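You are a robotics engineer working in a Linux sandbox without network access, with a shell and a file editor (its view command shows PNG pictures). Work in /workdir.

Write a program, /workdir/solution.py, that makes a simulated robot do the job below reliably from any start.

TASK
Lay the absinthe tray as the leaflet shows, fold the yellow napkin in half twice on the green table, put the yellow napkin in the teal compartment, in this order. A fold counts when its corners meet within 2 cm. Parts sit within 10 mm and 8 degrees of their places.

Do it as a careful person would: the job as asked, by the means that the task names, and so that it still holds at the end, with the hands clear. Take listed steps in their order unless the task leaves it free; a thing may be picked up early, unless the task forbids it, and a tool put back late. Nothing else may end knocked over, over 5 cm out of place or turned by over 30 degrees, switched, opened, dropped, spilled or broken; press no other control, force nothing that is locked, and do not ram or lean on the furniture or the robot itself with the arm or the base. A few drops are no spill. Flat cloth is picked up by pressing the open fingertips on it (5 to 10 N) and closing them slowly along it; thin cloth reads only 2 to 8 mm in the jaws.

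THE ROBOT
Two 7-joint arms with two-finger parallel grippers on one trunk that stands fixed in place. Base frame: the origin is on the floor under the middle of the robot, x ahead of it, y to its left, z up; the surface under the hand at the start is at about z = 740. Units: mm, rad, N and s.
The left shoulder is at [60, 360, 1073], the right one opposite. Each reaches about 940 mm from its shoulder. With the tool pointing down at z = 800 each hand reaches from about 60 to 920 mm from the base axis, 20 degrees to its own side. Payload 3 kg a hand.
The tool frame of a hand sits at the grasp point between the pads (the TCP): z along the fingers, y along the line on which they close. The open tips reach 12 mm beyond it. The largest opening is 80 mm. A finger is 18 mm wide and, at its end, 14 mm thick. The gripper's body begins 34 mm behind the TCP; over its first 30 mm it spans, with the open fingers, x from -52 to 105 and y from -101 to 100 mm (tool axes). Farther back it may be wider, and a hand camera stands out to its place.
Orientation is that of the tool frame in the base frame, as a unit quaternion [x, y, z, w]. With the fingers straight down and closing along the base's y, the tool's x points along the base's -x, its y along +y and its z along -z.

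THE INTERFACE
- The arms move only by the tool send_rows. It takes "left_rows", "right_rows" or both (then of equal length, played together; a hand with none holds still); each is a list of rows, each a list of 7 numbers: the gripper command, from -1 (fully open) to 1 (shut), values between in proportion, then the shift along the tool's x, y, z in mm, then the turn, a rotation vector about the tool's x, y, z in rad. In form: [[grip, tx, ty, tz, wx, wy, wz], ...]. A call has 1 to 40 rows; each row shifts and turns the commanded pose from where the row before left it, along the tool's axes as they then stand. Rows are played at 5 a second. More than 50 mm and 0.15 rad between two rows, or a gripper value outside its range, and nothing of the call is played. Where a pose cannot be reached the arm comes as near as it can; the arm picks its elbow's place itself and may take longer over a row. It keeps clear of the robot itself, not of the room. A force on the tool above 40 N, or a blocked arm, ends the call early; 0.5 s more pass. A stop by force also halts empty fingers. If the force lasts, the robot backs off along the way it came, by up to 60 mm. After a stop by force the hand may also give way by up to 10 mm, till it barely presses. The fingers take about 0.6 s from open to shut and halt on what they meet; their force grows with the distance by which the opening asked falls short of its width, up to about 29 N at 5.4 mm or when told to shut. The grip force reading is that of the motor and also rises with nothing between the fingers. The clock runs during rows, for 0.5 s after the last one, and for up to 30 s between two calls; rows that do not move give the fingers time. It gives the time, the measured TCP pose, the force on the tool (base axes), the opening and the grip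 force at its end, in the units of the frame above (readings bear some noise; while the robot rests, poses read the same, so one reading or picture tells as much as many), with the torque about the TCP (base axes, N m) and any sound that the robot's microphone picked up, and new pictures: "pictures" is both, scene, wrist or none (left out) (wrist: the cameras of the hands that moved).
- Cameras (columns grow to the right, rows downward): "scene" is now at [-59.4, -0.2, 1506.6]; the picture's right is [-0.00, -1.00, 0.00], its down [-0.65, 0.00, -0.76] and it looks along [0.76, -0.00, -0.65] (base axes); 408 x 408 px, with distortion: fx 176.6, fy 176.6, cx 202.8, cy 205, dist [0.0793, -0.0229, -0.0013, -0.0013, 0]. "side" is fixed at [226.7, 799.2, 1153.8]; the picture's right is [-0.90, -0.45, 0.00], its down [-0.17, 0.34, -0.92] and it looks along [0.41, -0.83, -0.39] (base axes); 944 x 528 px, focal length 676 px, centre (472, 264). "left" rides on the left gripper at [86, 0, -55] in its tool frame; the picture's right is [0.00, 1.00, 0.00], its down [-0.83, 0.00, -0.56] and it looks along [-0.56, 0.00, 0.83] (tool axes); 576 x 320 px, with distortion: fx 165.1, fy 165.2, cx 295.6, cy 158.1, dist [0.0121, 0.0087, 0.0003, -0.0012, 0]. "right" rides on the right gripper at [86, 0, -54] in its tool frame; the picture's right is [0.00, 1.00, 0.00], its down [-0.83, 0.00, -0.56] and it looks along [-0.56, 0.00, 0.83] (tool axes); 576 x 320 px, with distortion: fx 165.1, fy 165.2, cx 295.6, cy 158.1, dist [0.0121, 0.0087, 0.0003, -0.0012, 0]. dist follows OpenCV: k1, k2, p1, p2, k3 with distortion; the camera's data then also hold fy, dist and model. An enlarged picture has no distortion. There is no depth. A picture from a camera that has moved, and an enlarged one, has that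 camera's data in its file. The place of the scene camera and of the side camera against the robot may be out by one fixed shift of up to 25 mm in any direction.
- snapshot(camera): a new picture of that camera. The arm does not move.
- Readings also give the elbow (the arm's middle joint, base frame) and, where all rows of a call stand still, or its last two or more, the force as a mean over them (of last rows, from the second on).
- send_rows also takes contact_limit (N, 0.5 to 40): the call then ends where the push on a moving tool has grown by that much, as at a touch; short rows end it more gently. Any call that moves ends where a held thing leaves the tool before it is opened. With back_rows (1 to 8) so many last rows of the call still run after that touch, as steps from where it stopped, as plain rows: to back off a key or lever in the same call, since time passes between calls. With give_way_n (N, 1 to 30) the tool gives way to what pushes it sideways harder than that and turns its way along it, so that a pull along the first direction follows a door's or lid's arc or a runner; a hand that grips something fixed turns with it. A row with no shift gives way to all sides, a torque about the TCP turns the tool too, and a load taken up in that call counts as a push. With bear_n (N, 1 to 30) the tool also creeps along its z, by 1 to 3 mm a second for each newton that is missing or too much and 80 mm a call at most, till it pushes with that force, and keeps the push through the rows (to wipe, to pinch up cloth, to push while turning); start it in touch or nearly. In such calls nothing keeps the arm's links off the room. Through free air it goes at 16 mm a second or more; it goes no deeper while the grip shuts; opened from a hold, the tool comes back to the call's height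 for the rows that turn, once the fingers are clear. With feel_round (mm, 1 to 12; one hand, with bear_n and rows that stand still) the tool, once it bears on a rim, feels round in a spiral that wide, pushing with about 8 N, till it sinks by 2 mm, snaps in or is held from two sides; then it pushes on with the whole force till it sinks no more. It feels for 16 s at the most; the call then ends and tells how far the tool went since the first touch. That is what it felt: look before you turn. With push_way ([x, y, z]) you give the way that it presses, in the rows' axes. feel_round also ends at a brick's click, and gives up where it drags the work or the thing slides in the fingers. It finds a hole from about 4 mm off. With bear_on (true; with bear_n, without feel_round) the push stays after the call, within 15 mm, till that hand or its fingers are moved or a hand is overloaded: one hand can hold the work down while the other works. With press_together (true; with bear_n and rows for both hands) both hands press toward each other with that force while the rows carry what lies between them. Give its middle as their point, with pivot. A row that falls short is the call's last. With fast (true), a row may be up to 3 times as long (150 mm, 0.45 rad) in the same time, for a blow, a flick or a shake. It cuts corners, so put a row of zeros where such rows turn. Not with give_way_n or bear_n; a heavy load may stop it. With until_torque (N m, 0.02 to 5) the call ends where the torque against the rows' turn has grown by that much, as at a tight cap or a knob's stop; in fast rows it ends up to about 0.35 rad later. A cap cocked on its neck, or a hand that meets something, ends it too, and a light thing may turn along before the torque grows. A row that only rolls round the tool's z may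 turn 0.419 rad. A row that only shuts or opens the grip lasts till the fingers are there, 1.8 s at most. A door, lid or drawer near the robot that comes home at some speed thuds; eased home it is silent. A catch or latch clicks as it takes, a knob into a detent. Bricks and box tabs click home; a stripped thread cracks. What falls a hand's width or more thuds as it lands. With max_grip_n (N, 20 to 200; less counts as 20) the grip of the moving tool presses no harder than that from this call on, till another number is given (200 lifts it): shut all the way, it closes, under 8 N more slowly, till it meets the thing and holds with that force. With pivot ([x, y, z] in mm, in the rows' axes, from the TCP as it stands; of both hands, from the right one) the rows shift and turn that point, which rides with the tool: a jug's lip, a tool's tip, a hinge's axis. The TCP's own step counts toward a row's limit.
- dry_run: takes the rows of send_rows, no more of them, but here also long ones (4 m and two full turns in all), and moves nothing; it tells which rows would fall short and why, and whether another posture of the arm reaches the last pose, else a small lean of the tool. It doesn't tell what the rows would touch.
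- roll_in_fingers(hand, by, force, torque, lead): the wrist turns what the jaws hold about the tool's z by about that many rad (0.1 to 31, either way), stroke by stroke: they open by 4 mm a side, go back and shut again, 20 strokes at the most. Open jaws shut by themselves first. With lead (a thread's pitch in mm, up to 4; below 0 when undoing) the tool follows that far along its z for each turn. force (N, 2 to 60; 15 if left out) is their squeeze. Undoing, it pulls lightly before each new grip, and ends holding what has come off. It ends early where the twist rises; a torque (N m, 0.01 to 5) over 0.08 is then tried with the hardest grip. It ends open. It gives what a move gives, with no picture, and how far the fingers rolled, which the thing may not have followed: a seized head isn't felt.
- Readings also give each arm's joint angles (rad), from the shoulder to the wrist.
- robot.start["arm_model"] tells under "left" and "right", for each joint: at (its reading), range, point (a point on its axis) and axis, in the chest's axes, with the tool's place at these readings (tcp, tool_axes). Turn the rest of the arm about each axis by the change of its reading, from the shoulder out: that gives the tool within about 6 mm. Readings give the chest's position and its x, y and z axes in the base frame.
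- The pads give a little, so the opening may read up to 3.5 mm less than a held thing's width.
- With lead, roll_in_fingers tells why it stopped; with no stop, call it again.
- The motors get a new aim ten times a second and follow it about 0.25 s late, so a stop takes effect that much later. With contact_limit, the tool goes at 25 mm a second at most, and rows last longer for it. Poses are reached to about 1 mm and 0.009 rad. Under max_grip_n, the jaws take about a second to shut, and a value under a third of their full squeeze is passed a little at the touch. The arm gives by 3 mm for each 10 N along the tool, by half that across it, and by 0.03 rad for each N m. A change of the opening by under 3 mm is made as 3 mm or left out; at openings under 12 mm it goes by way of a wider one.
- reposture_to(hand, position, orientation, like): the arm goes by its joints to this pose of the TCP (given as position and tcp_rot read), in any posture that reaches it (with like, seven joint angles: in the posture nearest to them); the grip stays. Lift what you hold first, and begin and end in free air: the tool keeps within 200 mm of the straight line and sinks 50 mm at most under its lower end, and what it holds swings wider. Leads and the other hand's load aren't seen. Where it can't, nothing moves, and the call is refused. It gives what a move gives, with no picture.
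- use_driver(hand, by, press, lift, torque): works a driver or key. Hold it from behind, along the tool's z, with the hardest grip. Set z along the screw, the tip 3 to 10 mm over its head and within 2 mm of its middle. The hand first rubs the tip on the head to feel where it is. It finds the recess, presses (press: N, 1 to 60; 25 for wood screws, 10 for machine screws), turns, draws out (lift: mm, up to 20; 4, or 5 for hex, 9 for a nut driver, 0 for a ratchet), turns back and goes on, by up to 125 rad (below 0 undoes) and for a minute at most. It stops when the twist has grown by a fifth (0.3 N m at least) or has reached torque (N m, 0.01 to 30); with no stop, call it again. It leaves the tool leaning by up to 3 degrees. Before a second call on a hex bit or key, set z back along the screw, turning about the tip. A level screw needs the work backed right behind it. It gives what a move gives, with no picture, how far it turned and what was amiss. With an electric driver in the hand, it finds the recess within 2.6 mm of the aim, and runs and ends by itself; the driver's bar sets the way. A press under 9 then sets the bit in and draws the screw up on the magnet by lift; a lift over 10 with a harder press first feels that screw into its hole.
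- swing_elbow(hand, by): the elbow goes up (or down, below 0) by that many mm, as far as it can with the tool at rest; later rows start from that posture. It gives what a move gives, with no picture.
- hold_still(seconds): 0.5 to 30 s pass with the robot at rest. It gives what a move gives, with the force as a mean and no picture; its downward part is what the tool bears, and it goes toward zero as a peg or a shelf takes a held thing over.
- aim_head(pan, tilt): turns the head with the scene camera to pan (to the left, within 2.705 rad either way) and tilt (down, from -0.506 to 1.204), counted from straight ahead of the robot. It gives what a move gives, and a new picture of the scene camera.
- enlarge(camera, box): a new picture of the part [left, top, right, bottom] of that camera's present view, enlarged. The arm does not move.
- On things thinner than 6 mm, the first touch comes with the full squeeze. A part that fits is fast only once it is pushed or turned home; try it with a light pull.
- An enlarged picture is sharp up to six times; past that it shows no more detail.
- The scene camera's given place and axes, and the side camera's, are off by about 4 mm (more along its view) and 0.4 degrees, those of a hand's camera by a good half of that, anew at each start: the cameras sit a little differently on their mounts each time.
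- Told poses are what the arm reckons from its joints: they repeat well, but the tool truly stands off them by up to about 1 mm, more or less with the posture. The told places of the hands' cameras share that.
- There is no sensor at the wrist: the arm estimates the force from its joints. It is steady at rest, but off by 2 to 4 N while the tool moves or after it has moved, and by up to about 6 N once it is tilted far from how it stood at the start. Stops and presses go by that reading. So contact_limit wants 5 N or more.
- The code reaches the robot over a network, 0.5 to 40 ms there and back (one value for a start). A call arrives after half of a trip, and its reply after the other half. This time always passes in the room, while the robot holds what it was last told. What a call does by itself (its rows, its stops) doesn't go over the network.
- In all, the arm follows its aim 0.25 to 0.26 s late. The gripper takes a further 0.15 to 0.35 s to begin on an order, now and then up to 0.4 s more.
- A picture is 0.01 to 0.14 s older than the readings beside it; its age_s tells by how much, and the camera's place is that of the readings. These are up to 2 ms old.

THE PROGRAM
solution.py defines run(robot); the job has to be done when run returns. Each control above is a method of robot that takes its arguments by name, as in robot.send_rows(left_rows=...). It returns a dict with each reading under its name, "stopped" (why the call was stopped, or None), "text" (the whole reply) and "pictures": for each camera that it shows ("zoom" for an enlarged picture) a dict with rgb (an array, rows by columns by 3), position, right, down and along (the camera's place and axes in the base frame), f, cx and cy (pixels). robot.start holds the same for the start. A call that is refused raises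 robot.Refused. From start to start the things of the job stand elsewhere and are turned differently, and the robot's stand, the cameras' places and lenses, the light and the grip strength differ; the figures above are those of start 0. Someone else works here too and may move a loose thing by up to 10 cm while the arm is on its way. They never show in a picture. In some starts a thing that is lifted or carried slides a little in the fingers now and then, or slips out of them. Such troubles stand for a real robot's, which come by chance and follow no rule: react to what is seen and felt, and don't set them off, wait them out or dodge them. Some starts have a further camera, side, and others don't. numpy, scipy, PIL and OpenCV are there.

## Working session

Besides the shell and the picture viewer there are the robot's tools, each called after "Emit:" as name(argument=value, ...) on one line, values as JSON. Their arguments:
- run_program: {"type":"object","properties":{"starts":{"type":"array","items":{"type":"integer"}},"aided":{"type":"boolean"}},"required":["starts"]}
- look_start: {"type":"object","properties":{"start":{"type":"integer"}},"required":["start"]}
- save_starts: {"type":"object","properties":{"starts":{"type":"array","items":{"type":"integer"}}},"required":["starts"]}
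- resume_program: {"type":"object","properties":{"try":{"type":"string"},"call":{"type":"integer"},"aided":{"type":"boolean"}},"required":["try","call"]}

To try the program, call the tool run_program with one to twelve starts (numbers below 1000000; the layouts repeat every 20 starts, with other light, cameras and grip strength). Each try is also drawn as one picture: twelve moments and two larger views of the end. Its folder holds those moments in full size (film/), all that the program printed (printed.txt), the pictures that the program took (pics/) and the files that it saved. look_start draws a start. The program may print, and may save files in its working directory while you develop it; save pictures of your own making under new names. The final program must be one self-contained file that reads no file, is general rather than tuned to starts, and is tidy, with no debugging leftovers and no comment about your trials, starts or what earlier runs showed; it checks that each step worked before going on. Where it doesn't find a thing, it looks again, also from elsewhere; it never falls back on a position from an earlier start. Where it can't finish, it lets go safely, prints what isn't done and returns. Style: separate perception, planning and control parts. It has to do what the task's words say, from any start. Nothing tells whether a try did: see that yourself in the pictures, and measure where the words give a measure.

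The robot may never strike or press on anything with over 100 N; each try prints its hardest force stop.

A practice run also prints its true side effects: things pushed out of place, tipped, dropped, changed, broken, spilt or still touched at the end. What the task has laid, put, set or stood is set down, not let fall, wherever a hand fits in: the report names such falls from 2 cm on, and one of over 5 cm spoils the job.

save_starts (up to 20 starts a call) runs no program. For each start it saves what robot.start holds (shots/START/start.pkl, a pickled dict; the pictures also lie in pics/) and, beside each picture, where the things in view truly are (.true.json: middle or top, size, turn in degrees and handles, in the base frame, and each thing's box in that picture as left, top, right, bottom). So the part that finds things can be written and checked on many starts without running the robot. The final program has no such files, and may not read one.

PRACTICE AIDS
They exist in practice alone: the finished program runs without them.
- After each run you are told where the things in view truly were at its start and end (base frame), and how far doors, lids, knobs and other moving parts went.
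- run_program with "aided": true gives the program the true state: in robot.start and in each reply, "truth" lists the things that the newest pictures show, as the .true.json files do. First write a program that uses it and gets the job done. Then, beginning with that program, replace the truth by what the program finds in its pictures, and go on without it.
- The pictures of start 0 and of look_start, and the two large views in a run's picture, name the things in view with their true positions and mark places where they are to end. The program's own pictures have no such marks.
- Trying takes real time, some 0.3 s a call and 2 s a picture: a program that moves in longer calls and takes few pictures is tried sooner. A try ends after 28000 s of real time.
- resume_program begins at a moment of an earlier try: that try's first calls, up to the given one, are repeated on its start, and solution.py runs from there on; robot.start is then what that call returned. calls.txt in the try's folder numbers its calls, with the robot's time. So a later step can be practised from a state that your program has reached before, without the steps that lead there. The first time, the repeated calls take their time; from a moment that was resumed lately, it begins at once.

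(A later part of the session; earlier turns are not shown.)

```bash
cd /workdir; ls; ls dev; wc -l dev/lib.py; cat dev/lib.py
```

```text
dev
pics
runs
shots
solution.py
start0
e1.py
e10.py
e11.py
e12.py
e13.py
e14.py
e15.py
e16.py
e17.py
e18.py
e19.py
e2.py
e20.py
e21.py
e22.py
e23.py
e24.py
e25.py
e26.py
e27.py
e28.py
e29.py
e3.py
e30.py
e31.py
e32.py
e33.py
e34.py
e35.py
e36.py
e37.py
e38.py
e4.py
e5.py
e6.py
e7.py
e8.py
e9.py
f2.py
hand.py
lib.py
logs.py
mont.py
off.py
p1.py
run.sh
stat.py
strip.py
tr.py
675 dev/lib.py
import numpy as np, pickle, math, time
from scipy.spatial.transform import Rotation as Rot
def unit(v):
    v=np.asarray(v,float); return v/np.linalg.norm(v)
def Rz(a): return Rot.from_rotvec([0,0,a]).as_matrix()
DOWN=np.diag([-1.,1,-1])
def tool(yaw=0,pitch=0,roll=0):
    """yaw about base z; pitch>0 swings the fingers away from the camera side (forward at yaw 0); roll about tool x"""
    return Rz(yaw)@DOWN@Rot.from_rotvec([0,-pitch,0]).as_matrix()@Rot.from_rotvec([roll,0,0]).as_matrix()
def grip_for(w): return float(np.clip(1-w/40,-1,1))
class Dev:
    def __init__(s,robot):
        s.r=robot; s.last=robot.start; s.truth={}; s.pics=dict(robot.start.get('pictures') or {}); s.note(robot.start)
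        if 'left_position' not in robot.start: s.note(robot.hold_still(seconds=0.5))
        s.g={h:(grip_for(s.last[h+'_opening']) if s.last[h+'_finger_force']<5 else 1) for h in('left','right')}
        s.n=0
    def note(s,r):
        if 'left_position' in r: s.last=r
        for t in r.get('truth') or []: s.truth[t['name']]=t
        return r
    def T(s,k):
        return [t for n,t in s.truth.items() if n.endswith(k)][0]
    def pose(s,h):
        return np.array(s.last[h+'_position']),Rot.from_quat(s.last[h+'_tcp_rot']).as_matrix()
    def rows(s,p,R,path,g,step=45,turn=0.14,n=None):
        out=[]
        for q,Q in path:
            Q=R if Q is None else Q
            q=np.asarray(q,float)
            w=Rot.from_matrix(R.T@Q).as_rotvec()
            k=n or max(1,math.ceil(np.linalg.norm(q-p)/step),math.ceil(np.linalg.norm(w)/turn))
            d=(q-p)/k; S=Rot.from_rotvec(w/k).as_matrix()
            for i in range(k):
                out.append([g,*map(float,R.T@d),*map(float,w/k)]); R=R@S
            p=q
        return out
    def send(s,rows,quiet=False,**kw):
        n=max(len(v) for v in rows.values())
        for h in rows:
            rows[h]=rows[h]+[[rows[h][-1][0],0,0,0,0,0,0]]*(n-len(rows[h])); s.g[h]=rows[h][-1][0]
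        goal={}
        for h,v in rows.items():
            p,R=s.pose(h)
            for w in v: p=p+R@w[1:4]; R=R@Rot.from_rotvec(w[4:]).as_matrix()
            goal[h]=p
        for i in range(0,n,40):
            r=s.note(s.r.send_rows(**{h+'_rows':v[i:i+40] for h,v in rows.items()},**kw))
            if r['stopped']:
                if not quiet: print('STOP',r['stopped'][:90])
                break
        if not kw and not quiet and not r['stopped']:
            for h in goal:
                if np.linalg.norm(goal[h]-s.pose(h)[0])>4: print('SHORT',h,np.round(goal[h]-s.pose(h)[0]),[t for t in r['text'].split('\n') if 'short' in t or 'row' in t])
        return r
    def go(s,h,p,R=None,step=45,turn=0.14,**kw):
        return s.path(h,[(p,R)],step,turn,**kw)
    def path(s,h,path,step=45,turn=0.14,**kw):
        return s.send({h:s.rows(*s.pose(h),path,s.g[h],step,turn)},**kw)
    def grip(s,h,w,n=1,**kw):
        g0=s.g[h]; g1=grip_for(w)
        return s.send({h:[[float(g),0,0,0,0,0,0] for g in np.linspace(g0,g1,n+1)[1:]]},**kw)
    def state(s,h,tag=''):
        r=s.last; print(tag,h,r[h+'_position'],'F',r[h+'_contact_force'],'open',r[h+'_opening'],'gf',r[h+'_finger_force'])
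    def zoom(s,cam,P,size,pic=None):
        """enlarged picture round the point P, size mm high"""
        if cam not in s.pics: s.pics[cam]=s.note(s.r.snapshot(camera=cam))['pictures'][cam]
        if cam in('left','right'):
            p,R=s.pose(cam); c=s.mount(cam); pos=p+R@c[0]; ax=R@c[1]; pic=s.pics[cam]
        else:
            pic=pic or s.pics[cam]; pos=pic['position']; ax=np.array([pic['right'],pic['down'],pic['along']]).T
        q=ax.T@(np.asarray(P)-pos); H,W=pic['rgb'].shape[:2]
        u,v=pic['cx']+pic['f']*q[0]/q[2],pic['cy']+pic['f']*q[1]/q[2]
        hh=min(H/2,max(size/2*pic['f']/q[2],H/12)); hw=hh*W/H
        u=np.clip(u,hw,W-hw); v=np.clip(v,hh,H-hh)
        r=s.note(s.r.enlarge(camera=cam,box=[float(u-hw),float(v-hh),float(u+hw),float(v+hh)]))
        return r['pictures']['zoom']
    def mount(s,h):
        return np.array([86,0,-55.]),np.array([[0,1,0],[-.827,0,-.562],[-.562,0,.827]]).T
    def aim(s,h,cam_pos,target,yaw=0,**kw):
        """put the hand camera at cam_pos looking at target"""
        a=unit(np.asarray(target,float)-cam_pos); right=Rz(yaw)@[0,1,0]; right=unit(right-a*(a@right)); down=np.cross(a,right)
        R=np.array([right,down,a]).T@s.mount(h)[1].T
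        R=Rot.from_matrix(R).as_matrix()
        return s.go(h,np.asarray(cam_pos)-R@s.mount(h)[0],R,**kw)
    def both(s,paths,step=45,turn=0.14,**kw):
        """paths: hand -> list of (p,R), equal length, kept in step"""
        cur={h:s.pose(h) for h in paths}; rows={h:[] for h in paths}
        for i in range(len(next(iter(paths.values())))):
            n=max(len(s.rows(*cur[h],[paths[h][i]],s.g[h],step,turn)) for h in paths)
            for h in paths:
                rows[h]+=s.rows(*cur[h],[paths[h][i]],s.g[h],n=n)
                cur[h]=(np.asarray(paths[h][i][0],float),cur[h][1] if paths[h][i][1] is None else paths[h][i][1])
        return s.send(rows,**kw)
    def grips(s,hs,w,n=1,**kw):
        return s.send({h:[[float(g),0,0,0,0,0,0] for g in np.linspace(s.g[h],grip_for(w),n+1)[1:]] for h in hs},**kw)
    def still(s,hs,n,**kw):
        return s.send({h:[[s.g[h],0,0,0,0,0,0]]*n for h in hs},**kw)
    def nap(s,tag=''):
        t=s.T('napkin'); print(tag,'own',t['own_corners'],'open',t.get('lies_open'),'top',t.get('top_z')); return np.array(t['own_corners'])
up=np.array([0,0,1.])
def variant(tag):
    import os
    for i in range(99):
        try:
            os.mkdir('/tmp/var_%s_%d'%(tag,i)); return i
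        except FileExistsError: pass
def clear_carafe(d,to=(800,560)):
    c=np.array(d.T('carafe')['centre']); c[2]=832; h='left'
    d.g[h]=grip_for(60); d.path(h,[(c+up*150-[60,0,0],tool()),(c+up*50,None),(c,None)])
    d.grip(h,0); d.state(h,'carafe'); q=np.array([*to,832.])
    d.path(h,[(c+up*160,None),(q+up*160,None),(q+up*20,None)]); d.go(h,q,step=5); d.grip(h,60); d.path(h,[(q+up*150,None),([600,300,1000],None)])
def pinch(d,spec,F=7,anchored=True,speed=4):
    """spec: hand -> (centre, R, w, inward unit)"""
    H=tuple(spec)
    for h in H: d.g[h]=grip_for(spec[h][2])
    d.both({h:[(s[0]+up*70,s[1]),(s[0]+up*16,s[1])] for h,s in spec.items()})
    d.still(H,6,bear_n=F)
    rows={}
    n=int(max(s[2] for s in spec.values())/speed)
    for h,(c,R,w,inw) in spec.items():
        sh=R.T@inw*(w/2/n if anchored else 0)
        rows[h]=[[float(g),*map(float,sh),0,0,0] for g in np.linspace(d.g[h],1,n+1)[1:]]+[[1,0,0,0,0,0,0]]*2
    close_on(d,H,n*speed,F,speed)
def fold1(d,lay=-1,w=60,b=20,F=7):
    H=('left','right')
    NL,NR,FR,FL=C=np.array(d.T('napkin')['own_corners']); M=C.mean(0)
    ex=unit((FL-NL)+(FR-NR)); ey=np.cross(up,ex); yaw=math.atan2(ex[1],ex[0])
    spec={'left':((NL+FL)/2-ey*b,tool(yaw-math.pi/2),w,ex),'right':((NR+FR)/2+ey*b,tool(yaw+math.pi/2),w,ex)}
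    d.both({h:[(s[0]+up*200,s[1])] for h,s in spec.items()})
    pinch(d,spec,F,anchored=False)
    P={h:d.pose(h)[0] for h in H}
    top=147
    d.both({h:[(P[h]+up*top-ex*lay*80,None),(P[h]+up*(top-50)-ex*lay*10,None),(P[h]+up*6+ex*lay*110,None)] for h in H},step=15)
    d.grips(H,30,2)
    d.both({h:[(P[h]+up*60+ex*lay*110,None),(P[h]+up*250+ey*(150 if h=='left' else -150),tool(0))] for h in H},step=40)
    return ex,ey
def spread(C):
    return round(max(np.linalg.norm(a-b) for a in C for b in C),1)
import cv2
def yellow(pic):
    a=cv2.GaussianBlur(pic['rgb'],(0,0),1).astype('f4'); r,g,b=a[...,0],a[...,1],a[...,2]
    return ((r>g*1.05)&(g>b*1.7)&(g>r*0.55)&(r>40)).astype('u1')
def backp(pic,uv,z):
    uv=np.asarray(uv,float); x=(uv[...,0]+.5-pic['cx'])/pic['f']; y=(uv[...,1]+.5-pic['cy'])/pic['f']
    v=x[...,None]*np.array(pic['right'])+y[...,None]*np.array(pic['down'])+np.array(pic['along'])
    return np.array(pic['position'])+v*((z-pic['position'][2])/v[...,2])[...,None]
def outline(pic,z=742):
    cs,_=cv2.findContours(yellow(pic),cv2.RETR_EXTERNAL,cv2.CHAIN_APPROX_NONE)
    return backp(pic,max(cs,key=cv2.contourArea)[:,0],z)
def V(a): return np.array([math.cos(a),math.sin(a),0])
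def pair_move(d,H,frames,**kw):
    """frames: list of (centre, turn from the present), both hands ride as one body"""
    P={h:d.pose(h) for h in H}; c0=sum(P[h][0] for h in H)/len(H)
    return d.both({h:[(np.asarray(c)+Rz(a)@(P[h][0]-c0),Rz(a)@P[h][1]) for c,a in frames] for h in H},**kw)
def fold1r(d,S,th,w=60,b=20,F=7,hang=172,drag=40,slant=0,delta=0,away=False):
    """lay the strip with its middle at S, crease toward the robot, turned by th"""
    H=('left','right')
    NL,NR,FR,FL=C=np.array(d.T('napkin')['own_corners']); M=C.mean(0)
    ex=unit((FL-NL)+(FR-NR)); ey=np.cross(up,ex); yaw=math.atan2(ex[1],ex[0])
    spec={'left':((NL+FL)/2-ey*b+ex*delta,tool(yaw-math.pi/2),w,ex),'right':((NR+FR)/2+ey*b+ex*delta,tool(yaw+math.pi/2),w,ex)}
    d.both({h:[(s[0]+up*200,s[1])] for h,s in spec.items()})
    pinch(d,spec,F,anchored=False)
    c=sum(d.pose(h)[0] for h in H)/2; l=V(th) if away else -V(th); a=th-yaw
    E=np.array([*S[:2],c[2]])+l*55
    A=E-l*(140+drag)
    c=c+ex*slant
    pair_move(d,H,[(c+up*140,0),(c+up*hang,0)],step=15,quiet=True)
    pair_move(d,H,[((c+A)/2+up*hang,a/2),(A+up*hang,a)],step=20,turn=0.08)
    d.still(H,3)
    pair_move(d,H,[(A+up*140,0),(E-l*120+up*97,0),(E+up*6,0)],step=15)
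    d.grips(H,30,2)
    pair_move(d,H,[(E+up*60,0),(E+up*200,0)],step=40)
def close_on(d,H,w,F,speed=4):
    n=int(w/speed)
    for k in range(3):
        r=d.send({h:[[float(g),0,0,0,0,0,0] for g in np.linspace(grip_for(d.last[h+'_opening']),1,n+1)[1:]] for h in H},bear_n=F,quiet=True)
        if not r['stopped']: break
        n=2
    for h in H: d.g[h]=1
    d.still(H,3)
def rel(C,o,a,b): return [(int(round((q-o)@a)),int(round((q-o)@b))) for q in C]
def corners(d):
    d.zoom('scene',[620,0,740],450); return np.array(d.T('napkin')['own_corners'])
def fold2(d,near=22,far=18,F=14,w=60,po=15,pc=10,lay=1,look=False,hang=147,speed=4,wc=None):
    H=('left','right')
    C=corners(d); NL,NR,FR,FL=C
    c=unit(NL+FL-NR-FR); c[2]=0; l=np.cross(up,c); M=C.mean(0); M[2]=741   # l: open edge -> crease
    ho,hc=('right','left') if l[1]>0 else ('left','right')
    yo=math.atan2(l[1],l[0]); yc=math.atan2(-l[1],-l[0])
    d.g[ho]=grip_for(w); d.g[hc]=grip_for(wc or w)
    d.go(ho,M+up*130+l*30,tool(yo))
    O=outline(d.zoom(ho,M+l*70,260))-M; s=O[abs(O@c)<35]@l
    a,b=np.median(s[s<70]),np.median(s[s>70]); print('f1',rel(C,M,c,l),'edges %.0f %.0f'%(a,b))
    Ro=tool(yo,math.radians(po)); Rc=tool(yc,math.radians(pc))
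    co=M+l*(a+near); cc=M+l*(b-far)
    d.both({ho:[(co+up*80-l*30,Ro),(co+up*60,Ro)],hc:[(cc+up*150+l*100,Rc),(cc+up*60,Rc)]})
    d.both({ho:[(co+up*18,Ro)],hc:[(cc+up*18,Rc)]},step=25)
    d.still(H,6,bear_n=F); d.zoom(ho,co,70); d.zoom(hc,cc,70)
    close_on(d,H,w,F,speed)
    d.zoom(ho,co,70); d.zoom(hc,cc,70)
    print('shut',d.last[ho+'_opening'],d.last[hc+'_opening'],[rel([p],q,c,l)[0] for p,q in zip(corners(d),C)])
    m=sum(d.pose(h)[0] for h in H)/2; u=-c*lay
    pair_move(d,H,[(m+up*25-u*10,0)],step=12,quiet=True)
    pair_move(d,H,[(m+up*hang-u*80,0)],step=15); o=d.last[ho+'_opening'],d.last[hc+'_opening']
    if look:
        for h in(ho,hc): d.zoom(h,d.pose(h)[0]-up*60,200)
    pair_move(d,H,[(m+up*97-u*10,0),(m+up*8+u*110,0)],step=15)
    d.grips(H,30,2)
    pair_move(d,H,[(m+up*60+u*110,0)])
    d.both({'left':[([500,330,1000],tool(0))],'right':[([500,-330,1000],tool(0))]})
    d.zoom('scene',m+u*35-up*12,260); C=np.array(d.T('napkin')['own_corners']); print('up',o,'f2',rel(C,C.mean(0),c,l),'SPREAD',spread(C))
def grab2(d,near=14,far=28,F=12,w=60,po=15,pc=15,speed=4,wc=None,shift=0):
    H=('left','right')
    C=corners(d); NL,NR,FR,FL=C
    c=unit(NL+FL-NR-FR); c[2]=0; l=np.cross(up,c); M=C.mean(0); M[2]=741   # l: open edge -> crease
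    l*=np.sign((np.array(d.T('napkin')['centre'])-M)@l)
    ho,hc=('right','left') if l[1]>0 else ('left','right')
    yo=math.atan2(l[1],l[0]); yc=math.atan2(-l[1],-l[0])
    d.g[ho]=grip_for(w); d.g[hc]=grip_for(wc or w)
    d.go(ho,M+up*130+l*30,tool(yo))
    O=outline(d.zoom(ho,M+l*70,260))-M; s=O[abs(O@c)<35]@l
    a,b=np.median(s[s<70]),np.median(s[s>70])
    Ro=tool(yo,math.radians(po)); Rc=tool(yc,math.radians(pc))
    co=M+l*(a+near); cc=M+l*(b-far)+c*shift
    d.both({ho:[(co+up*80-l*30,Ro),(co+up*60,Ro)],hc:[(cc+up*150+l*100,Rc),(cc+up*60,Rc)]})
    d.both({ho:[(co+up*18,Ro)],hc:[(cc+up*18,Rc)]},step=25)
    d.still(H,6,bear_n=F); d.zoom(ho,co,70)
    close_on(d,H,w,F,speed); d.zoom(ho,co,70)
    print('edges %.0f %.0f'%(a,b),'shut',d.last[ho+'_opening'],d.last[hc+'_opening'],[rel([p],q,c,l)[0] for p,q in zip(corners(d),C)])
    return ho,hc,c,l
def report(d,tag,c,l,z=False):
    C=corners(d); m=C.mean(0)
    print(tag,' '.join(','.join('%.0f'%((q-m)@a) for a in ((c,l,up) if z else (c,l))) for q in C),'| S',spread(C))
def home(d): d.both({'left':[([500,330,1000],tool(0))],'right':[([500,-330,1000],tool(0))]})
def lay2(d,ho,hc,c,l,sgn=-1,a=110,b=110,taut=3,endz=8,verbose=True):
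    H=('left','right'); m=sum(d.pose(h)[0] for h in H)/2; u=-c*sgn
    pair_move(d,H,[(m+up*25,0)],step=12,quiet=True)
    pair_move(d,H,[(m+up*175-u*a/2,0),(m+up*175-u*a,0)],step=15)
    d.both({ho:[(d.pose(ho)[0]-l*taut,None)],hc:[(d.pose(hc)[0]+l*taut,None)]},step=2);d.still(H,3)
    if verbose: report(d,'taut %.1f %.1f'%(d.last[ho+'_opening'],d.last[hc+'_opening']),c,l,True)
    pair_move(d,H,[(m+up*145-u*a,0),(m+up*100+u*(b-115),0),(m+up*endz+u*b,0)],step=15,quiet=True)
    P={h:d.pose(h)[0] for h in H}
    d.grips(H,30,2)
    pair_move(d,H,[(m+up*60+u*b,0)],quiet=True)
    home(d); report(d,'free',c,l); d.zoom('scene',m+u*(b-75)-up*12,230)
    return P,u
def grab3(d,atO=5,atC=116,F=8,FC=None,w=60,wc=60,po=15,pc=15,speed=4,shift=5,oc=0,order=0):
    H=('left','right')
    C=corners(d); NL,NR,FR,FL=C
    c=unit(NL+FL-NR-FR); c[2]=0; l=np.cross(up,c); M=C.mean(0); M[2]=741
    l*=np.sign((np.array(d.T('napkin')['centre'])-M)@l)
    ho,hc=('right','left') if l[1]>0 else ('left','right')
    Ro=tool(math.atan2(l[1],l[0]),math.radians(po)); Rc=tool(math.atan2(-l[1],-l[0]),math.radians(pc))
    d.g[ho]=grip_for(w); d.g[hc]=grip_for(wc)
    co=M+l*atO+c*oc; cc=M+l*atC+c*(oc+shift)
    d.both({ho:[(co+up*150-l*100,Ro),(co+up*60,Ro)],hc:[(cc+up*150+l*100,Rc),(cc+up*60,Rc)]})
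    d.both({ho:[(co+up*18,Ro)],hc:[(cc+up*18,Rc)]},step=25)
    if order==0:
        d.still(H,6,bear_n=F); d.zoom(ho,co,70); d.zoom(hc,cc,70); close_on(d,H,w,F,speed)
    else:
        for h in((ho,hc) if order==1 else (hc,ho)):
            f=F if h==ho else (FC or F)
< truncated lines 320-535 >
...r['stopped']: break
    d.still((h,),2); d.zoom(h,e,130)
    d.go(h,e+up*70); d.zoom(h,e-u*20,150); log(d,'air'+tag,u,n,P=P[h])
def closed_tip(d,h='right'):
    C=corners(d); t=C.mean(0); m=np.array(d.T('napkin')['centre']); g=m-t; g[2]=0; g=unit(g); R=tool(math.atan2(g[1],g[0]))
    d.g[h]=-1; k=t+g*205; k[2]=741
    d.go(h,k+up*130-g*40,R); O=outline(d.zoom(h,k-g*70,330),746)-t; n=np.cross(up,g); s=O@g; q=O@n
    mid=[(q[abs(s-a)<3].max()+q[abs(s-a)<3].min())/2 for a in (130,145,160)]; wid=[np.ptp(q[abs(s-a)<3]) for a in (130,145,160)]
    tip=t+g*(145+np.mean(wid)/2)+n*np.mean(mid); tip[2]=741; g=tip-t; g[2]=0
    LOG.append(dict(tag='tip',P=(np.round(mid).tolist(),np.round(wid).tolist(),round(s.max()))))
    return tip,unit(g)
def air5(d,u,L,h='right',drag=20,shift=0,tag='',lift=200,pitch=0):
    n=np.cross(up,u); p,R=d.pose(h); z=p*[1,1,0]+up*755; e=z+u*shift
    Q=Rot.from_rotvec(n*pitch).as_matrix()@R
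    d.path(h,[(z+up*25-u*2,Q),(z+up*(L*.75)-u*L*.3,None),(z+up*lift-u*L*.5,None)],step=15,quiet=True); d.still((h,),3); log(d,'hang'+tag,u,n)
    LOG[-1]['P']=np.round((np.array(d.T('napkin')['own_corners']).mean(0)-d.pose(h)[0])@np.array([u,n,up]).T).tolist()
    d.zoom('scene',d.pose(h)[0]-up*60,300)
    d.path(h,[(e+up*(L+10)-u*(L*.5+drag),None),(e+up*(L*.75)-u*(L*.35),None),(e+up*25-u*4,None),(e+up*3,R)],step=15,quiet=True)
    d.grip(h,60,3); d.go(h,e+up*70); home(d); log(d,'air'+tag,u,n); d.zoom('scene',np.array(d.T('napkin')['centre']),230)
LAYS=dict(A=[(-115,160),(-50,135),(10,92),(95,8)],
 B=[(-115,140),(-70,118),(-60,110),(-10,110),(95,8)],
 C=[(-115,140),(-85,118),(-60,100),(0,100),(95,8)],
 D=[(-115,140),(-105,118),(-10,50),(50,8),(95,8)],
 E=[(-115,160),(-5,125),(10,105),(95,8)],
 F=[(-115,140),(-45,118),(-35,110),(15,108),(95,8)])
def lay5(d,ho,hc,c,l,names,free=True):
    H=('left','right'); m=sum(d.pose(h)[0] for h in H)/2; m[2]=755.5; u=c; a=115
    for k,nm in enumerate(names):
        pair_move(d,H,[(m+up*175-u*a/2,0),(m+up*175-u*a,0)] if k==0 else [(m+up*100,0),(m+up*175-u*60,0),(m+up*175-u*a,0)],step=15 if k==0 else 25); d.still(H,2)
        if k==0:
            g0=np.linalg.norm(d.pose(ho)[0]-d.pose(hc)[0])
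            nudge(d,{ho:-l*12,hc:l*12},12,rest=0,contact_limit=5); d.still(H,3)
            log(d,'hang',c,l,P=(round(np.linalg.norm(d.pose(ho)[0]-d.pose(hc)[0])-g0,1),))
            LOG[-1]['P']+=(round(d.pose(ho)[0][2]-np.array(d.T('napkin')['own_corners'])[:,2].mean()),)
        pair_move(d,H,[(m+up*z+u*x,0) for x,z in LAYS[nm]],step=15,quiet=True)
        log(d,'lay'+nm,c,l)
    m=sum(d.pose(h)[0] for h in H)/2
    d.grips(H,30,2); pair_move(d,H,[(m+up*60,0)],quiet=True); home(d); log(d,'free',c,l); d.zoom('scene',m-c*75-up*12,230)
def side_tip(d,sgn,h='right'):
    """sgn -1: crease-2 end (P), +1: crease-1 ends (Q)"""
    X,g,c,l=frame2(d); m=X+g*100; u=np.cross(up,g)*-sgn
    d.g[h]=-1; d.go(h,m+up*170+[40,0,0],tool(0)); O=outline(d.zoom(h,m,330),745)-m; n=np.cross(up,u); s=O@u; q=O@n; top=s.max()
    A=[top-a for a in (30,42,54)]
    mid=[(q[abs(s-a)<3].max()+q[abs(s-a)<3].min())/2 for a in A]; wid=[np.ptp(q[abs(s-a)<3]) for a in A]
    tip=m+u*(A[1]+np.mean(wid)/2)+n*np.mean(mid); tip[2]=741
    LOG.append(dict(tag='tip',P=(np.round(mid).tolist(),np.round(wid).tolist(),round(top))))
    return tip,u
def air6(d,u,L,h='right',drag=30,shift=0,tag=''):
    n=np.cross(up,u); z=d.pose(h)[0]*[1,1,0]+up*755; e=z+u*shift
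    d.path(h,[(z+up*30-u*3,None),(z+up*(L*.75)-u*L*.35,None),(z+up*(L+40)-u*L*.6,None)],step=15,quiet=True); d.still((h,),3); log(d,'hang'+tag,u,n)
    d.zoom('scene',d.pose(h)[0]-up*70,300)
    d.path(h,[(e+up*(L+10)-u*(L*.6+drag),None),(e+up*(L*.8)-u*(L*.55+drag),None),(e+up*L*.25-u*(L*.05+drag),None),(e+up*10-u*drag*.5,None),(e+up*3,None)],step=15,quiet=True)
    log(d,'down'+tag,u,n); d.grip(h,60,3); d.go(h,e+up*70); home(d); log(d,'air'+tag,u,n); d.zoom('scene',np.array(d.T('napkin')['centre']),230)
def lay6(d,ho,hc,c,l,ys,hang=True):
    H=('left','right'); m=sum(d.pose(h)[0] for h in H)/2; m[2]=755.5
    def mv(*pts,step=15): pair_move(d,H,[(m+c*x+l*y+up*z,0) for x,y,z in pts],step=step,quiet=True)
    for k,y0 in enumerate(ys):
        if k==0:
            mv((-57,0,175),(-115,0,180)); d.still(H,2)
            nudge(d,{ho:-l*12,hc:l*12},12,rest=0,contact_limit=5); mv((-115,y0*.5,180))
        else: mv((0,0,100),(-60,y0*.5,185),(-115,y0*.5,185),step=25)
        d.still(H,2)
        if hang: log(d,'hang%d'%k,c,l)
        mv((-115,y0*.5,140),(-105,y0*.5,130),(-10,0,55),(50,-y0*.3,8),(95,-y0*.5,8)); log(d,'lay%d_%d'%(k,y0),c,l)
    m=sum(d.pose(h)[0] for h in H)/2
    d.grips(H,30,2); pair_move(d,H,[(m+up*60,0)],quiet=True); home(d); log(d,'free',c,l); d.zoom('scene',m-c*75-up*12,230)
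    return c,l
def relog(c,l,u,tags):
    """turn logged offsets from the (u,n) frame to the (c,l) frame"""
    n=np.cross(up,u)
    for e in LOG:
        if e['tag'] in tags and not e.get('t'): e['t']=1; e['C']=[[round(float((u*q[0]+n*q[1])@a),1) for a in (c,l)]+[q[2]] for q in e['C']]
    json.dump(LOG,open('log.json','w'))
def lay7(d,ho,hc,c,l,K,head,y0=45):
    """lay fold 2 with the closed corner at K, pointing along head"""
    H=('left','right'); m=sum(d.pose(h)[0] for h in H)/2; m[2]=755.5
    pair_move(d,H,[(m-c*20+up*175,0)],step=15); d.still(H,2); nudge(d,{ho:-l*12,hc:l*12},12,rest=0,contact_limit=5)
    c2=V(head+math.pi/4); l2=V(head-math.pi/4); turn=head+math.pi/4-math.atan2(c[1],c[0])
    e=np.r_[K[:2],755.5]-l2*80; m2=e-c2*95+l2*y0*.5
    pt=lambda x,y,z: m2+c2*x+l2*y+up*z
    a=pt(-115,y0*.5,185); b=m-c*20+up*185
    pair_move(d,H,[(b+(a-b)*t,turn*t) for t in (.25,.5,.75,1)],step=20,turn=0.07); d.still(H,3); log(d,'hang0',c2,l2)
    pair_move(d,H,[(pt(*q),0) for q in ((-115,y0*.5,140),(-105,y0*.5,130),(-10,0,55),(50,-y0*.3,8),(95,-y0*.5,8))],step=15,quiet=True)
    m=sum(d.pose(h)[0] for h in H)/2
    d.grips(H,30,2); pair_move(d,H,[(m+up*60,0)],quiet=True); home(d); log(d,'free',c2,l2); d.zoom('scene',m-c2*75-up*12,230)
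    return c2,l2
def drag2(d,g,wall,u,end,lift,L=120,h='right'):
    """wall: point on the entry wall's outer face; u: direction of crossing; end: last place of the TCP"""
    from scipy.interpolate import CubicSpline
    p,R0=d.pose(h); z=754
    P=np.array([p[:2],(wall-u*20)[:2],(wall+u*70)[:2],end[:2]]); s=np.r_[0,np.cumsum(np.linalg.norm(np.diff(P,axis=0),axis=1))]
    Q=CubicSpline(s,P,bc_type='natural')(np.linspace(0,s[-1],int(s[-1]/10)))
    tail=p[:2]-g[:2]*L; a0=a=math.atan2(g[1],g[0]); path=[]
    for i,q in enumerate(Q[1:]):
        w=unit(q-tail); tail=q-w*L; a+=(math.atan2(w[1],w[0])-a+math.pi)%(2*math.pi)-math.pi
        t=(q-wall[:2])@u[:2]; left=np.linalg.norm(q-Q[-1])
        zz=z+min(6+8*i,np.interp(t,[-90,-45,30,90],[6,35,max(35,lift),lift]),np.interp(left,[0,70],[14,max(lift,30)]))
        path.append((np.r_[q,zz],Rz(a-a0)@R0,t))
    for k,(lo,hi) in enumerate([(-999,0),(0,110),(110,999)]):
        d.path(h,[q[:2] for q in path if lo<=q[2]<hi],step=30,quiet=True); log(d,'drag%d'%k,V(a+math.pi/4),V(a-math.pi/4)); d.zoom('scene',d.pose(h)[0]-V(a)*60,300)
    e=d.pose(h)[0]; d.grip(h,40,2); d.go(h,e+up*70); home(d); log(d,'in',V(a+math.pi/4),V(a-math.pi/4)); d.zoom('scene',e-V(a)*70,260)
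def lay8(d,ho,hc,c,l,K,head,y0=45):
    """as lay7, but keeps hold"""
    H=('left','right'); m=sum(d.pose(h)[0] for h in H)/2; m[2]=755.5
    pair_move(d,H,[(m-c*20+up*175,0)],step=15); d.still(H,2); nudge(d,{ho:-l*12,hc:l*12},12,rest=0,contact_limit=5)
    c2=V(head+math.pi/4); l2=V(head-math.pi/4); turn=head+math.pi/4-math.atan2(c[1],c[0])
    e=np.r_[K[:2],755.5]-l2*80; m2=e-c2*95+l2*y0*.5
    pt=lambda x,y,z: m2+c2*x+l2*y+up*z
    a=pt(-115,y0*.5,185); b=m-c*20+up*185
    pair_move(d,H,[(b+(a-b)*t,turn*t) for t in (.25,.5,.75,1)],step=20,turn=0.07); d.still(H,3)
    pair_move(d,H,[(pt(*q),0) for q in ((-115,y0*.5,140),(-105,y0*.5,130),(-10,0,55),(50,-y0*.3,8),(95,-y0*.5,8))],step=15,quiet=True)
    log(d,'lay',c2,l2); return c2,l2
def let_go(d,c,l):
    H=('left','right'); m=sum(d.pose(h)[0] for h in H)/2
    d.grips(H,30,2); pair_move(d,H,[(m+up*60,0)],quiet=True); home(d); log(d,'free',c,l); LOG[-1]['P']=np.round(np.array(d.T('napkin')['own_corners'])).astype(int)[:,[0,2]].tolist()
def overhang(d,c,l,front,over):
    H=('left','right'); X=corners(d).mean(0); m=sum(d.pose(h)[0] for h in H)/2
    pair_move(d,H,[(m-l*(X[0]-front+over)/l[0],0)],step=12,quiet=True)
def edge_tool(tau,side,az=0):
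    """fingers forward and down by tau from the vertical; side +1: camera on the robot's left"""
    return Rz(az)@Rot.from_rotvec([0,-tau,0]).as_matrix()@tool(-side*math.pi/2)
def edge_clamp(d,front,tau,h='right',side=1,w=56,out=8,pics=True):
    C=corners(d); X=C.mean(0); R=edge_tool(tau,side); f=R[:,2]; n=np.array([math.cos(tau),0,math.sin(tau)])
    tcp=lambda tip,w: tip-f*12+n*w/2
    low=np.array([front-4,X[1],min(C[:,2].min()-22,712)]); d.g[h]=grip_for(w)
    p0=tcp(low,w)
    d.path(h,[(p0+[-40,0,160],edge_tool(tau/2,side)),(p0+[-55,0,30],R),(p0+[-45,0,5],R),(p0,R)],step=25)
    look=lambda: d.zoom(h,[front-15,X[1],738],120) if pics else 0
    look()
    end=np.array([front-out,X[1],742.]); N=10; rows=[]; p=p0
    for k in range(1,N+1):
        wk=w+(14-w)*k/N; q=tcp(low+(end-low)*k/N,wk); rows.append([grip_for(wk),*map(float,R.T@(q-p)),0,0,0]); p=q
    d.send({h:rows},quiet=True); look()
    sh=R.T@(-n*5/3)
    d.send({h:[[grip_for(x),*map(float,sh),0,0,0] for x in (9,4,0)]+[[1,0,0,0,0,0,0]]*3},quiet=True); d.g[h]=1; d.still((h,),2); look()
    log(d,'clamp',V(math.pi/4),V(-math.pi/4),P=d.last[h+'_opening'])
def peel(d,tau,side,h='right'):
    p=d.pose(h)[0]
    d.path(h,[(p+[3,0,30],None),(p+[40,0,110],edge_tool(tau*.55,side)),(p+[110,0,200],edge_tool(tau*.15,side)),(p+[150,0,250],edge_tool(0,side))],step=15,quiet=True); d.still((h,),3)
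    log(d,'hangX',V(math.pi/4),V(-math.pi/4),P=d.last[h+'_opening']); d.zoom('scene',d.pose(h)[0]-up*100,320)
def air_lay(d,centre,u,h='right',L=200,floor=746,drag=15):
    """u: the way the held corner goes"""
    p,R=d.pose(h); y=R[:,1]; a=(math.atan2(u[1],u[0])-math.atan2(y[1],y[0])+math.pi/2)%math.pi-math.pi/2; R=Rz(a)@R
    e=np.r_[centre[:2],floor+14]+u*88
    d.path(h,[(e-u*(L-10+drag)+up*(L+40),R)],step=25,turn=0.08,quiet=True); d.still((h,),4); d.zoom('scene',d.pose(h)[0]-up*100,320)
    d.path(h,[(e-u*(L-10+drag)+up*(L+5),None),(e-u*L*.8+up*L*.82,None),(e-u*L*.3+up*L*.35,None),(e+up*8,None)],step=15,quiet=True); log(d,'down',V(math.pi/4),V(-math.pi/4))
    d.grip(h,40,3); d.go(h,e+u*8+up*70); home(d); log(d,'in',V(math.pi/4),V(-math.pi/4)); d.zoom('scene',np.r_[centre[:2],746],260)
def push_out(d,front,over,h='right',w=56):
    tip,g=closed_tip(d,h); X=corners(d).mean(0); need=(X[0]-front+over)/g[0]; R=tool(math.atan2(g[1],g[0])); d.g[h]=grip_for(w)
    z=up*(754-741); a=tip+g*8+z; b=tip-g*(w/2-9+need)+z
    d.path(h,[(a+up*50,R),(a+up*8,R)],step=25); d.go(h,a,step=4); d.zoom(h,tip,130); d.go(h,b,step=8); d.zoom(h,tip-g*need,130); d.path(h,[(b+g*8,None),(b+g*8+up*120,None)],step=30)
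    log(d,'push',V(math.pi/4),V(-math.pi/4),P=np.round(corners(d).mean(0)-[front,X[1],740]).tolist())
def edge_clamp2(d,front,tau,h='right',side=-1,out=6,pics=True):
    C=corners(d); X=C.mean(0); R=edge_tool(tau,side); f=R[:,2]; n=np.array([math.cos(tau),0,math.sin(tau)])
    w=80 if tau<.6 else 64; deep=min(28,w*math.sin(tau)-9); e=front-C[:,0].min()
    tcp=lambda tip,w: tip-f*12+n*w/2
    s0=max(8,e+2-deep*math.tan(tau)); at=lambda s,z: np.array([front-s,X[1],z]); d.g[h]=grip_for(w)
    p0=tcp(at(s0,740-deep),w); back=max(0,e+10-s0)
    d.path(h,[(p0+[-back+30,0,160],edge_tool(tau/2,side)),(p0+[-back,0,50],R),(p0+[-back,0,0],R)],step=25); d.go(h,p0,step=8)
    look=lambda: d.zoom(h,[front-15,X[1],738],120) if pics else 0
    look(); rows=[]; p=p0; s1=max(out,s0-8)
    keys=np.array([[s0,740-deep,w],[s1,740-deep*.35,w],[out+2,741,w-10],[out,746,16],[out,746,0]])
    for a,b,N in zip(keys,keys[1:],(4,5,8,4)):
        for k in range(1,N+1):
            s,z,wk=a+(b-a)*k/N; q=tcp(at(s,z),max(wk,4)); rows.append([grip_for(wk),*map(float,R.T@(q-p)),0,0,0]); p=q
    d.send({h:rows[:9]},quiet=True); look(); d.send({h:rows[9:]+[[1,0,0,0,0,0,0]]*3},quiet=True); d.g[h]=1; d.still((h,),2); look()
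    log(d,'clamp',V(math.pi/4),V(-math.pi/4),P=d.last[h+'_opening'])
def air_lay2(d,centre,u,h='right',L=200,floor=746,drag=15,end=66):
    p,R=d.pose(h); y=R[:,1]; a=(math.atan2(u[1],u[0])-math.atan2(y[1],y[0])+math.pi/2)%math.pi-math.pi/2; R=Rz(a)@R
    e=np.r_[centre[:2],floor+14]+u*end
    d.path(h,[(e-u*(L-30+drag)+up*(L+30),R)],step=25,turn=0.08,quiet=True); d.still((h,),4); d.zoom('scene',d.pose(h)[0]-up*100,320)
    d.path(h,[(e-u*(L-30+drag)+up*(L-10),None),(e-u*L*.7+up*L*.75,None),(e-u*L*.25+up*L*.3,None),(e+up*8,None)],step=15,quiet=True); log(d,'down',V(math.pi/4),V(-math.pi/4))
    d.grip(h,36,3); d.path(h,[(e+u*12+up*20,None),(e+u*25+up*70,None)],step=10); home(d); log(d,'in',V(math.pi/4),V(-math.pi/4),P=np.round((np.array(d.T('napkin')['centre'])-centre)@np.array([u,np.cross(up,u)]).T).tolist()); d.zoom('scene',np.r_[centre[:2],746],260)
def lay9(d,ho,hc,c,l,K,head,y0=0,roll=0,endz=8,slide=None):
    H=('left','right'); m=sum(d.pose(h)[0] for h in H)/2; m[2]=755.5
    pair_move(d,H,[(m-c*20+up*175,0)],step=15); d.still(H,2); nudge(d,{ho:-l*12,hc:l*12},12,rest=0,contact_limit=5)
    c2=V(head+math.pi/4); l2=V(head-math.pi/4); turn=head+math.pi/4-math.atan2(c[1],c[0])
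    e=np.r_[K[:2],755.5]-l2*80; m2=e-c2*95+l2*y0*.5
    pt=lambda x,y,z: m2+c2*x+l2*y+up*z
    a=pt(-115,y0*.5,185); b=m-c*20+up*185
    pair_move(d,H,[(b+(a-b)*t,turn*t) for t in (.25,.5,.75,1)],step=20,turn=0.07); d.still(H,3); log(d,'hang0',c2,l2)
    P={h:d.pose(h) for h in H}; c0=sum(P[h][0] for h in H)/2; ax=np.cross(up,c2)
    keys=((-115,y0*.5,140,0),(-105,y0*.5,130,0),(-10,0,max(55,endz+15),.6),(50,-y0*.3,endz,1),(95,-y0*.5,endz,1))
    d.both({h:[(pt(x,y,z)+P[h][0]-c0,Rot.from_rotvec(ax*roll*k).as_matrix()@P[h][1]) for x,y,z,k in keys] for h in H},step=15,quiet=True)
    log(d,'lay',c2,l2); return c2,l2
def stroke(d,c,l,D,F,tag,h='right',inset=45):
    X=corners(d).mean(0); g=unit(c+l); p=X+g*inset; p[2]=741; R=tool(math.atan2(g[1],g[0])); d.g[h]=grip_for(14)
    d.path(h,[(p+up*80,R),(p+up*28,R)],step=30); nudge(d,{h:-up*5}); P=press(d,{h:F},756)
    nudge(d,{h:D},6); log(d,tag+'a',c,l); nudge(d,{h:up*30},3,rest=0); log(d,tag,c,l,P=P[h])
def push_out2(d,front,over,h='right',w=44):
    tip,g=closed_tip(d,h); R=tool(math.atan2(g[1],g[0])); d.g[h]=grip_for(w); z=up*(753.5-741); a=tip+g*8+z; b=tip-g*(w/2-9)+z
    d.path(h,[(a+up*50,R),(a+up*8,R)],step=25); d.go(h,a,step=4); got=[]
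    for k in range(4):
        X=corners(d).mean(0); need=(X[0]-front+over)/g[0]; got.append(round(need))
        if need<3: break
        b=b-g*need; d.go(h,b,step=8)
    d.zoom(h,b,130); d.path(h,[(b+g*15,None),(b+g*15+up*120,None)],step=20)
    log(d,'push',V(math.pi/4),V(-math.pi/4),P=(got,np.round(corners(d).mean(0)-[front,X[1],740]).tolist()))
```

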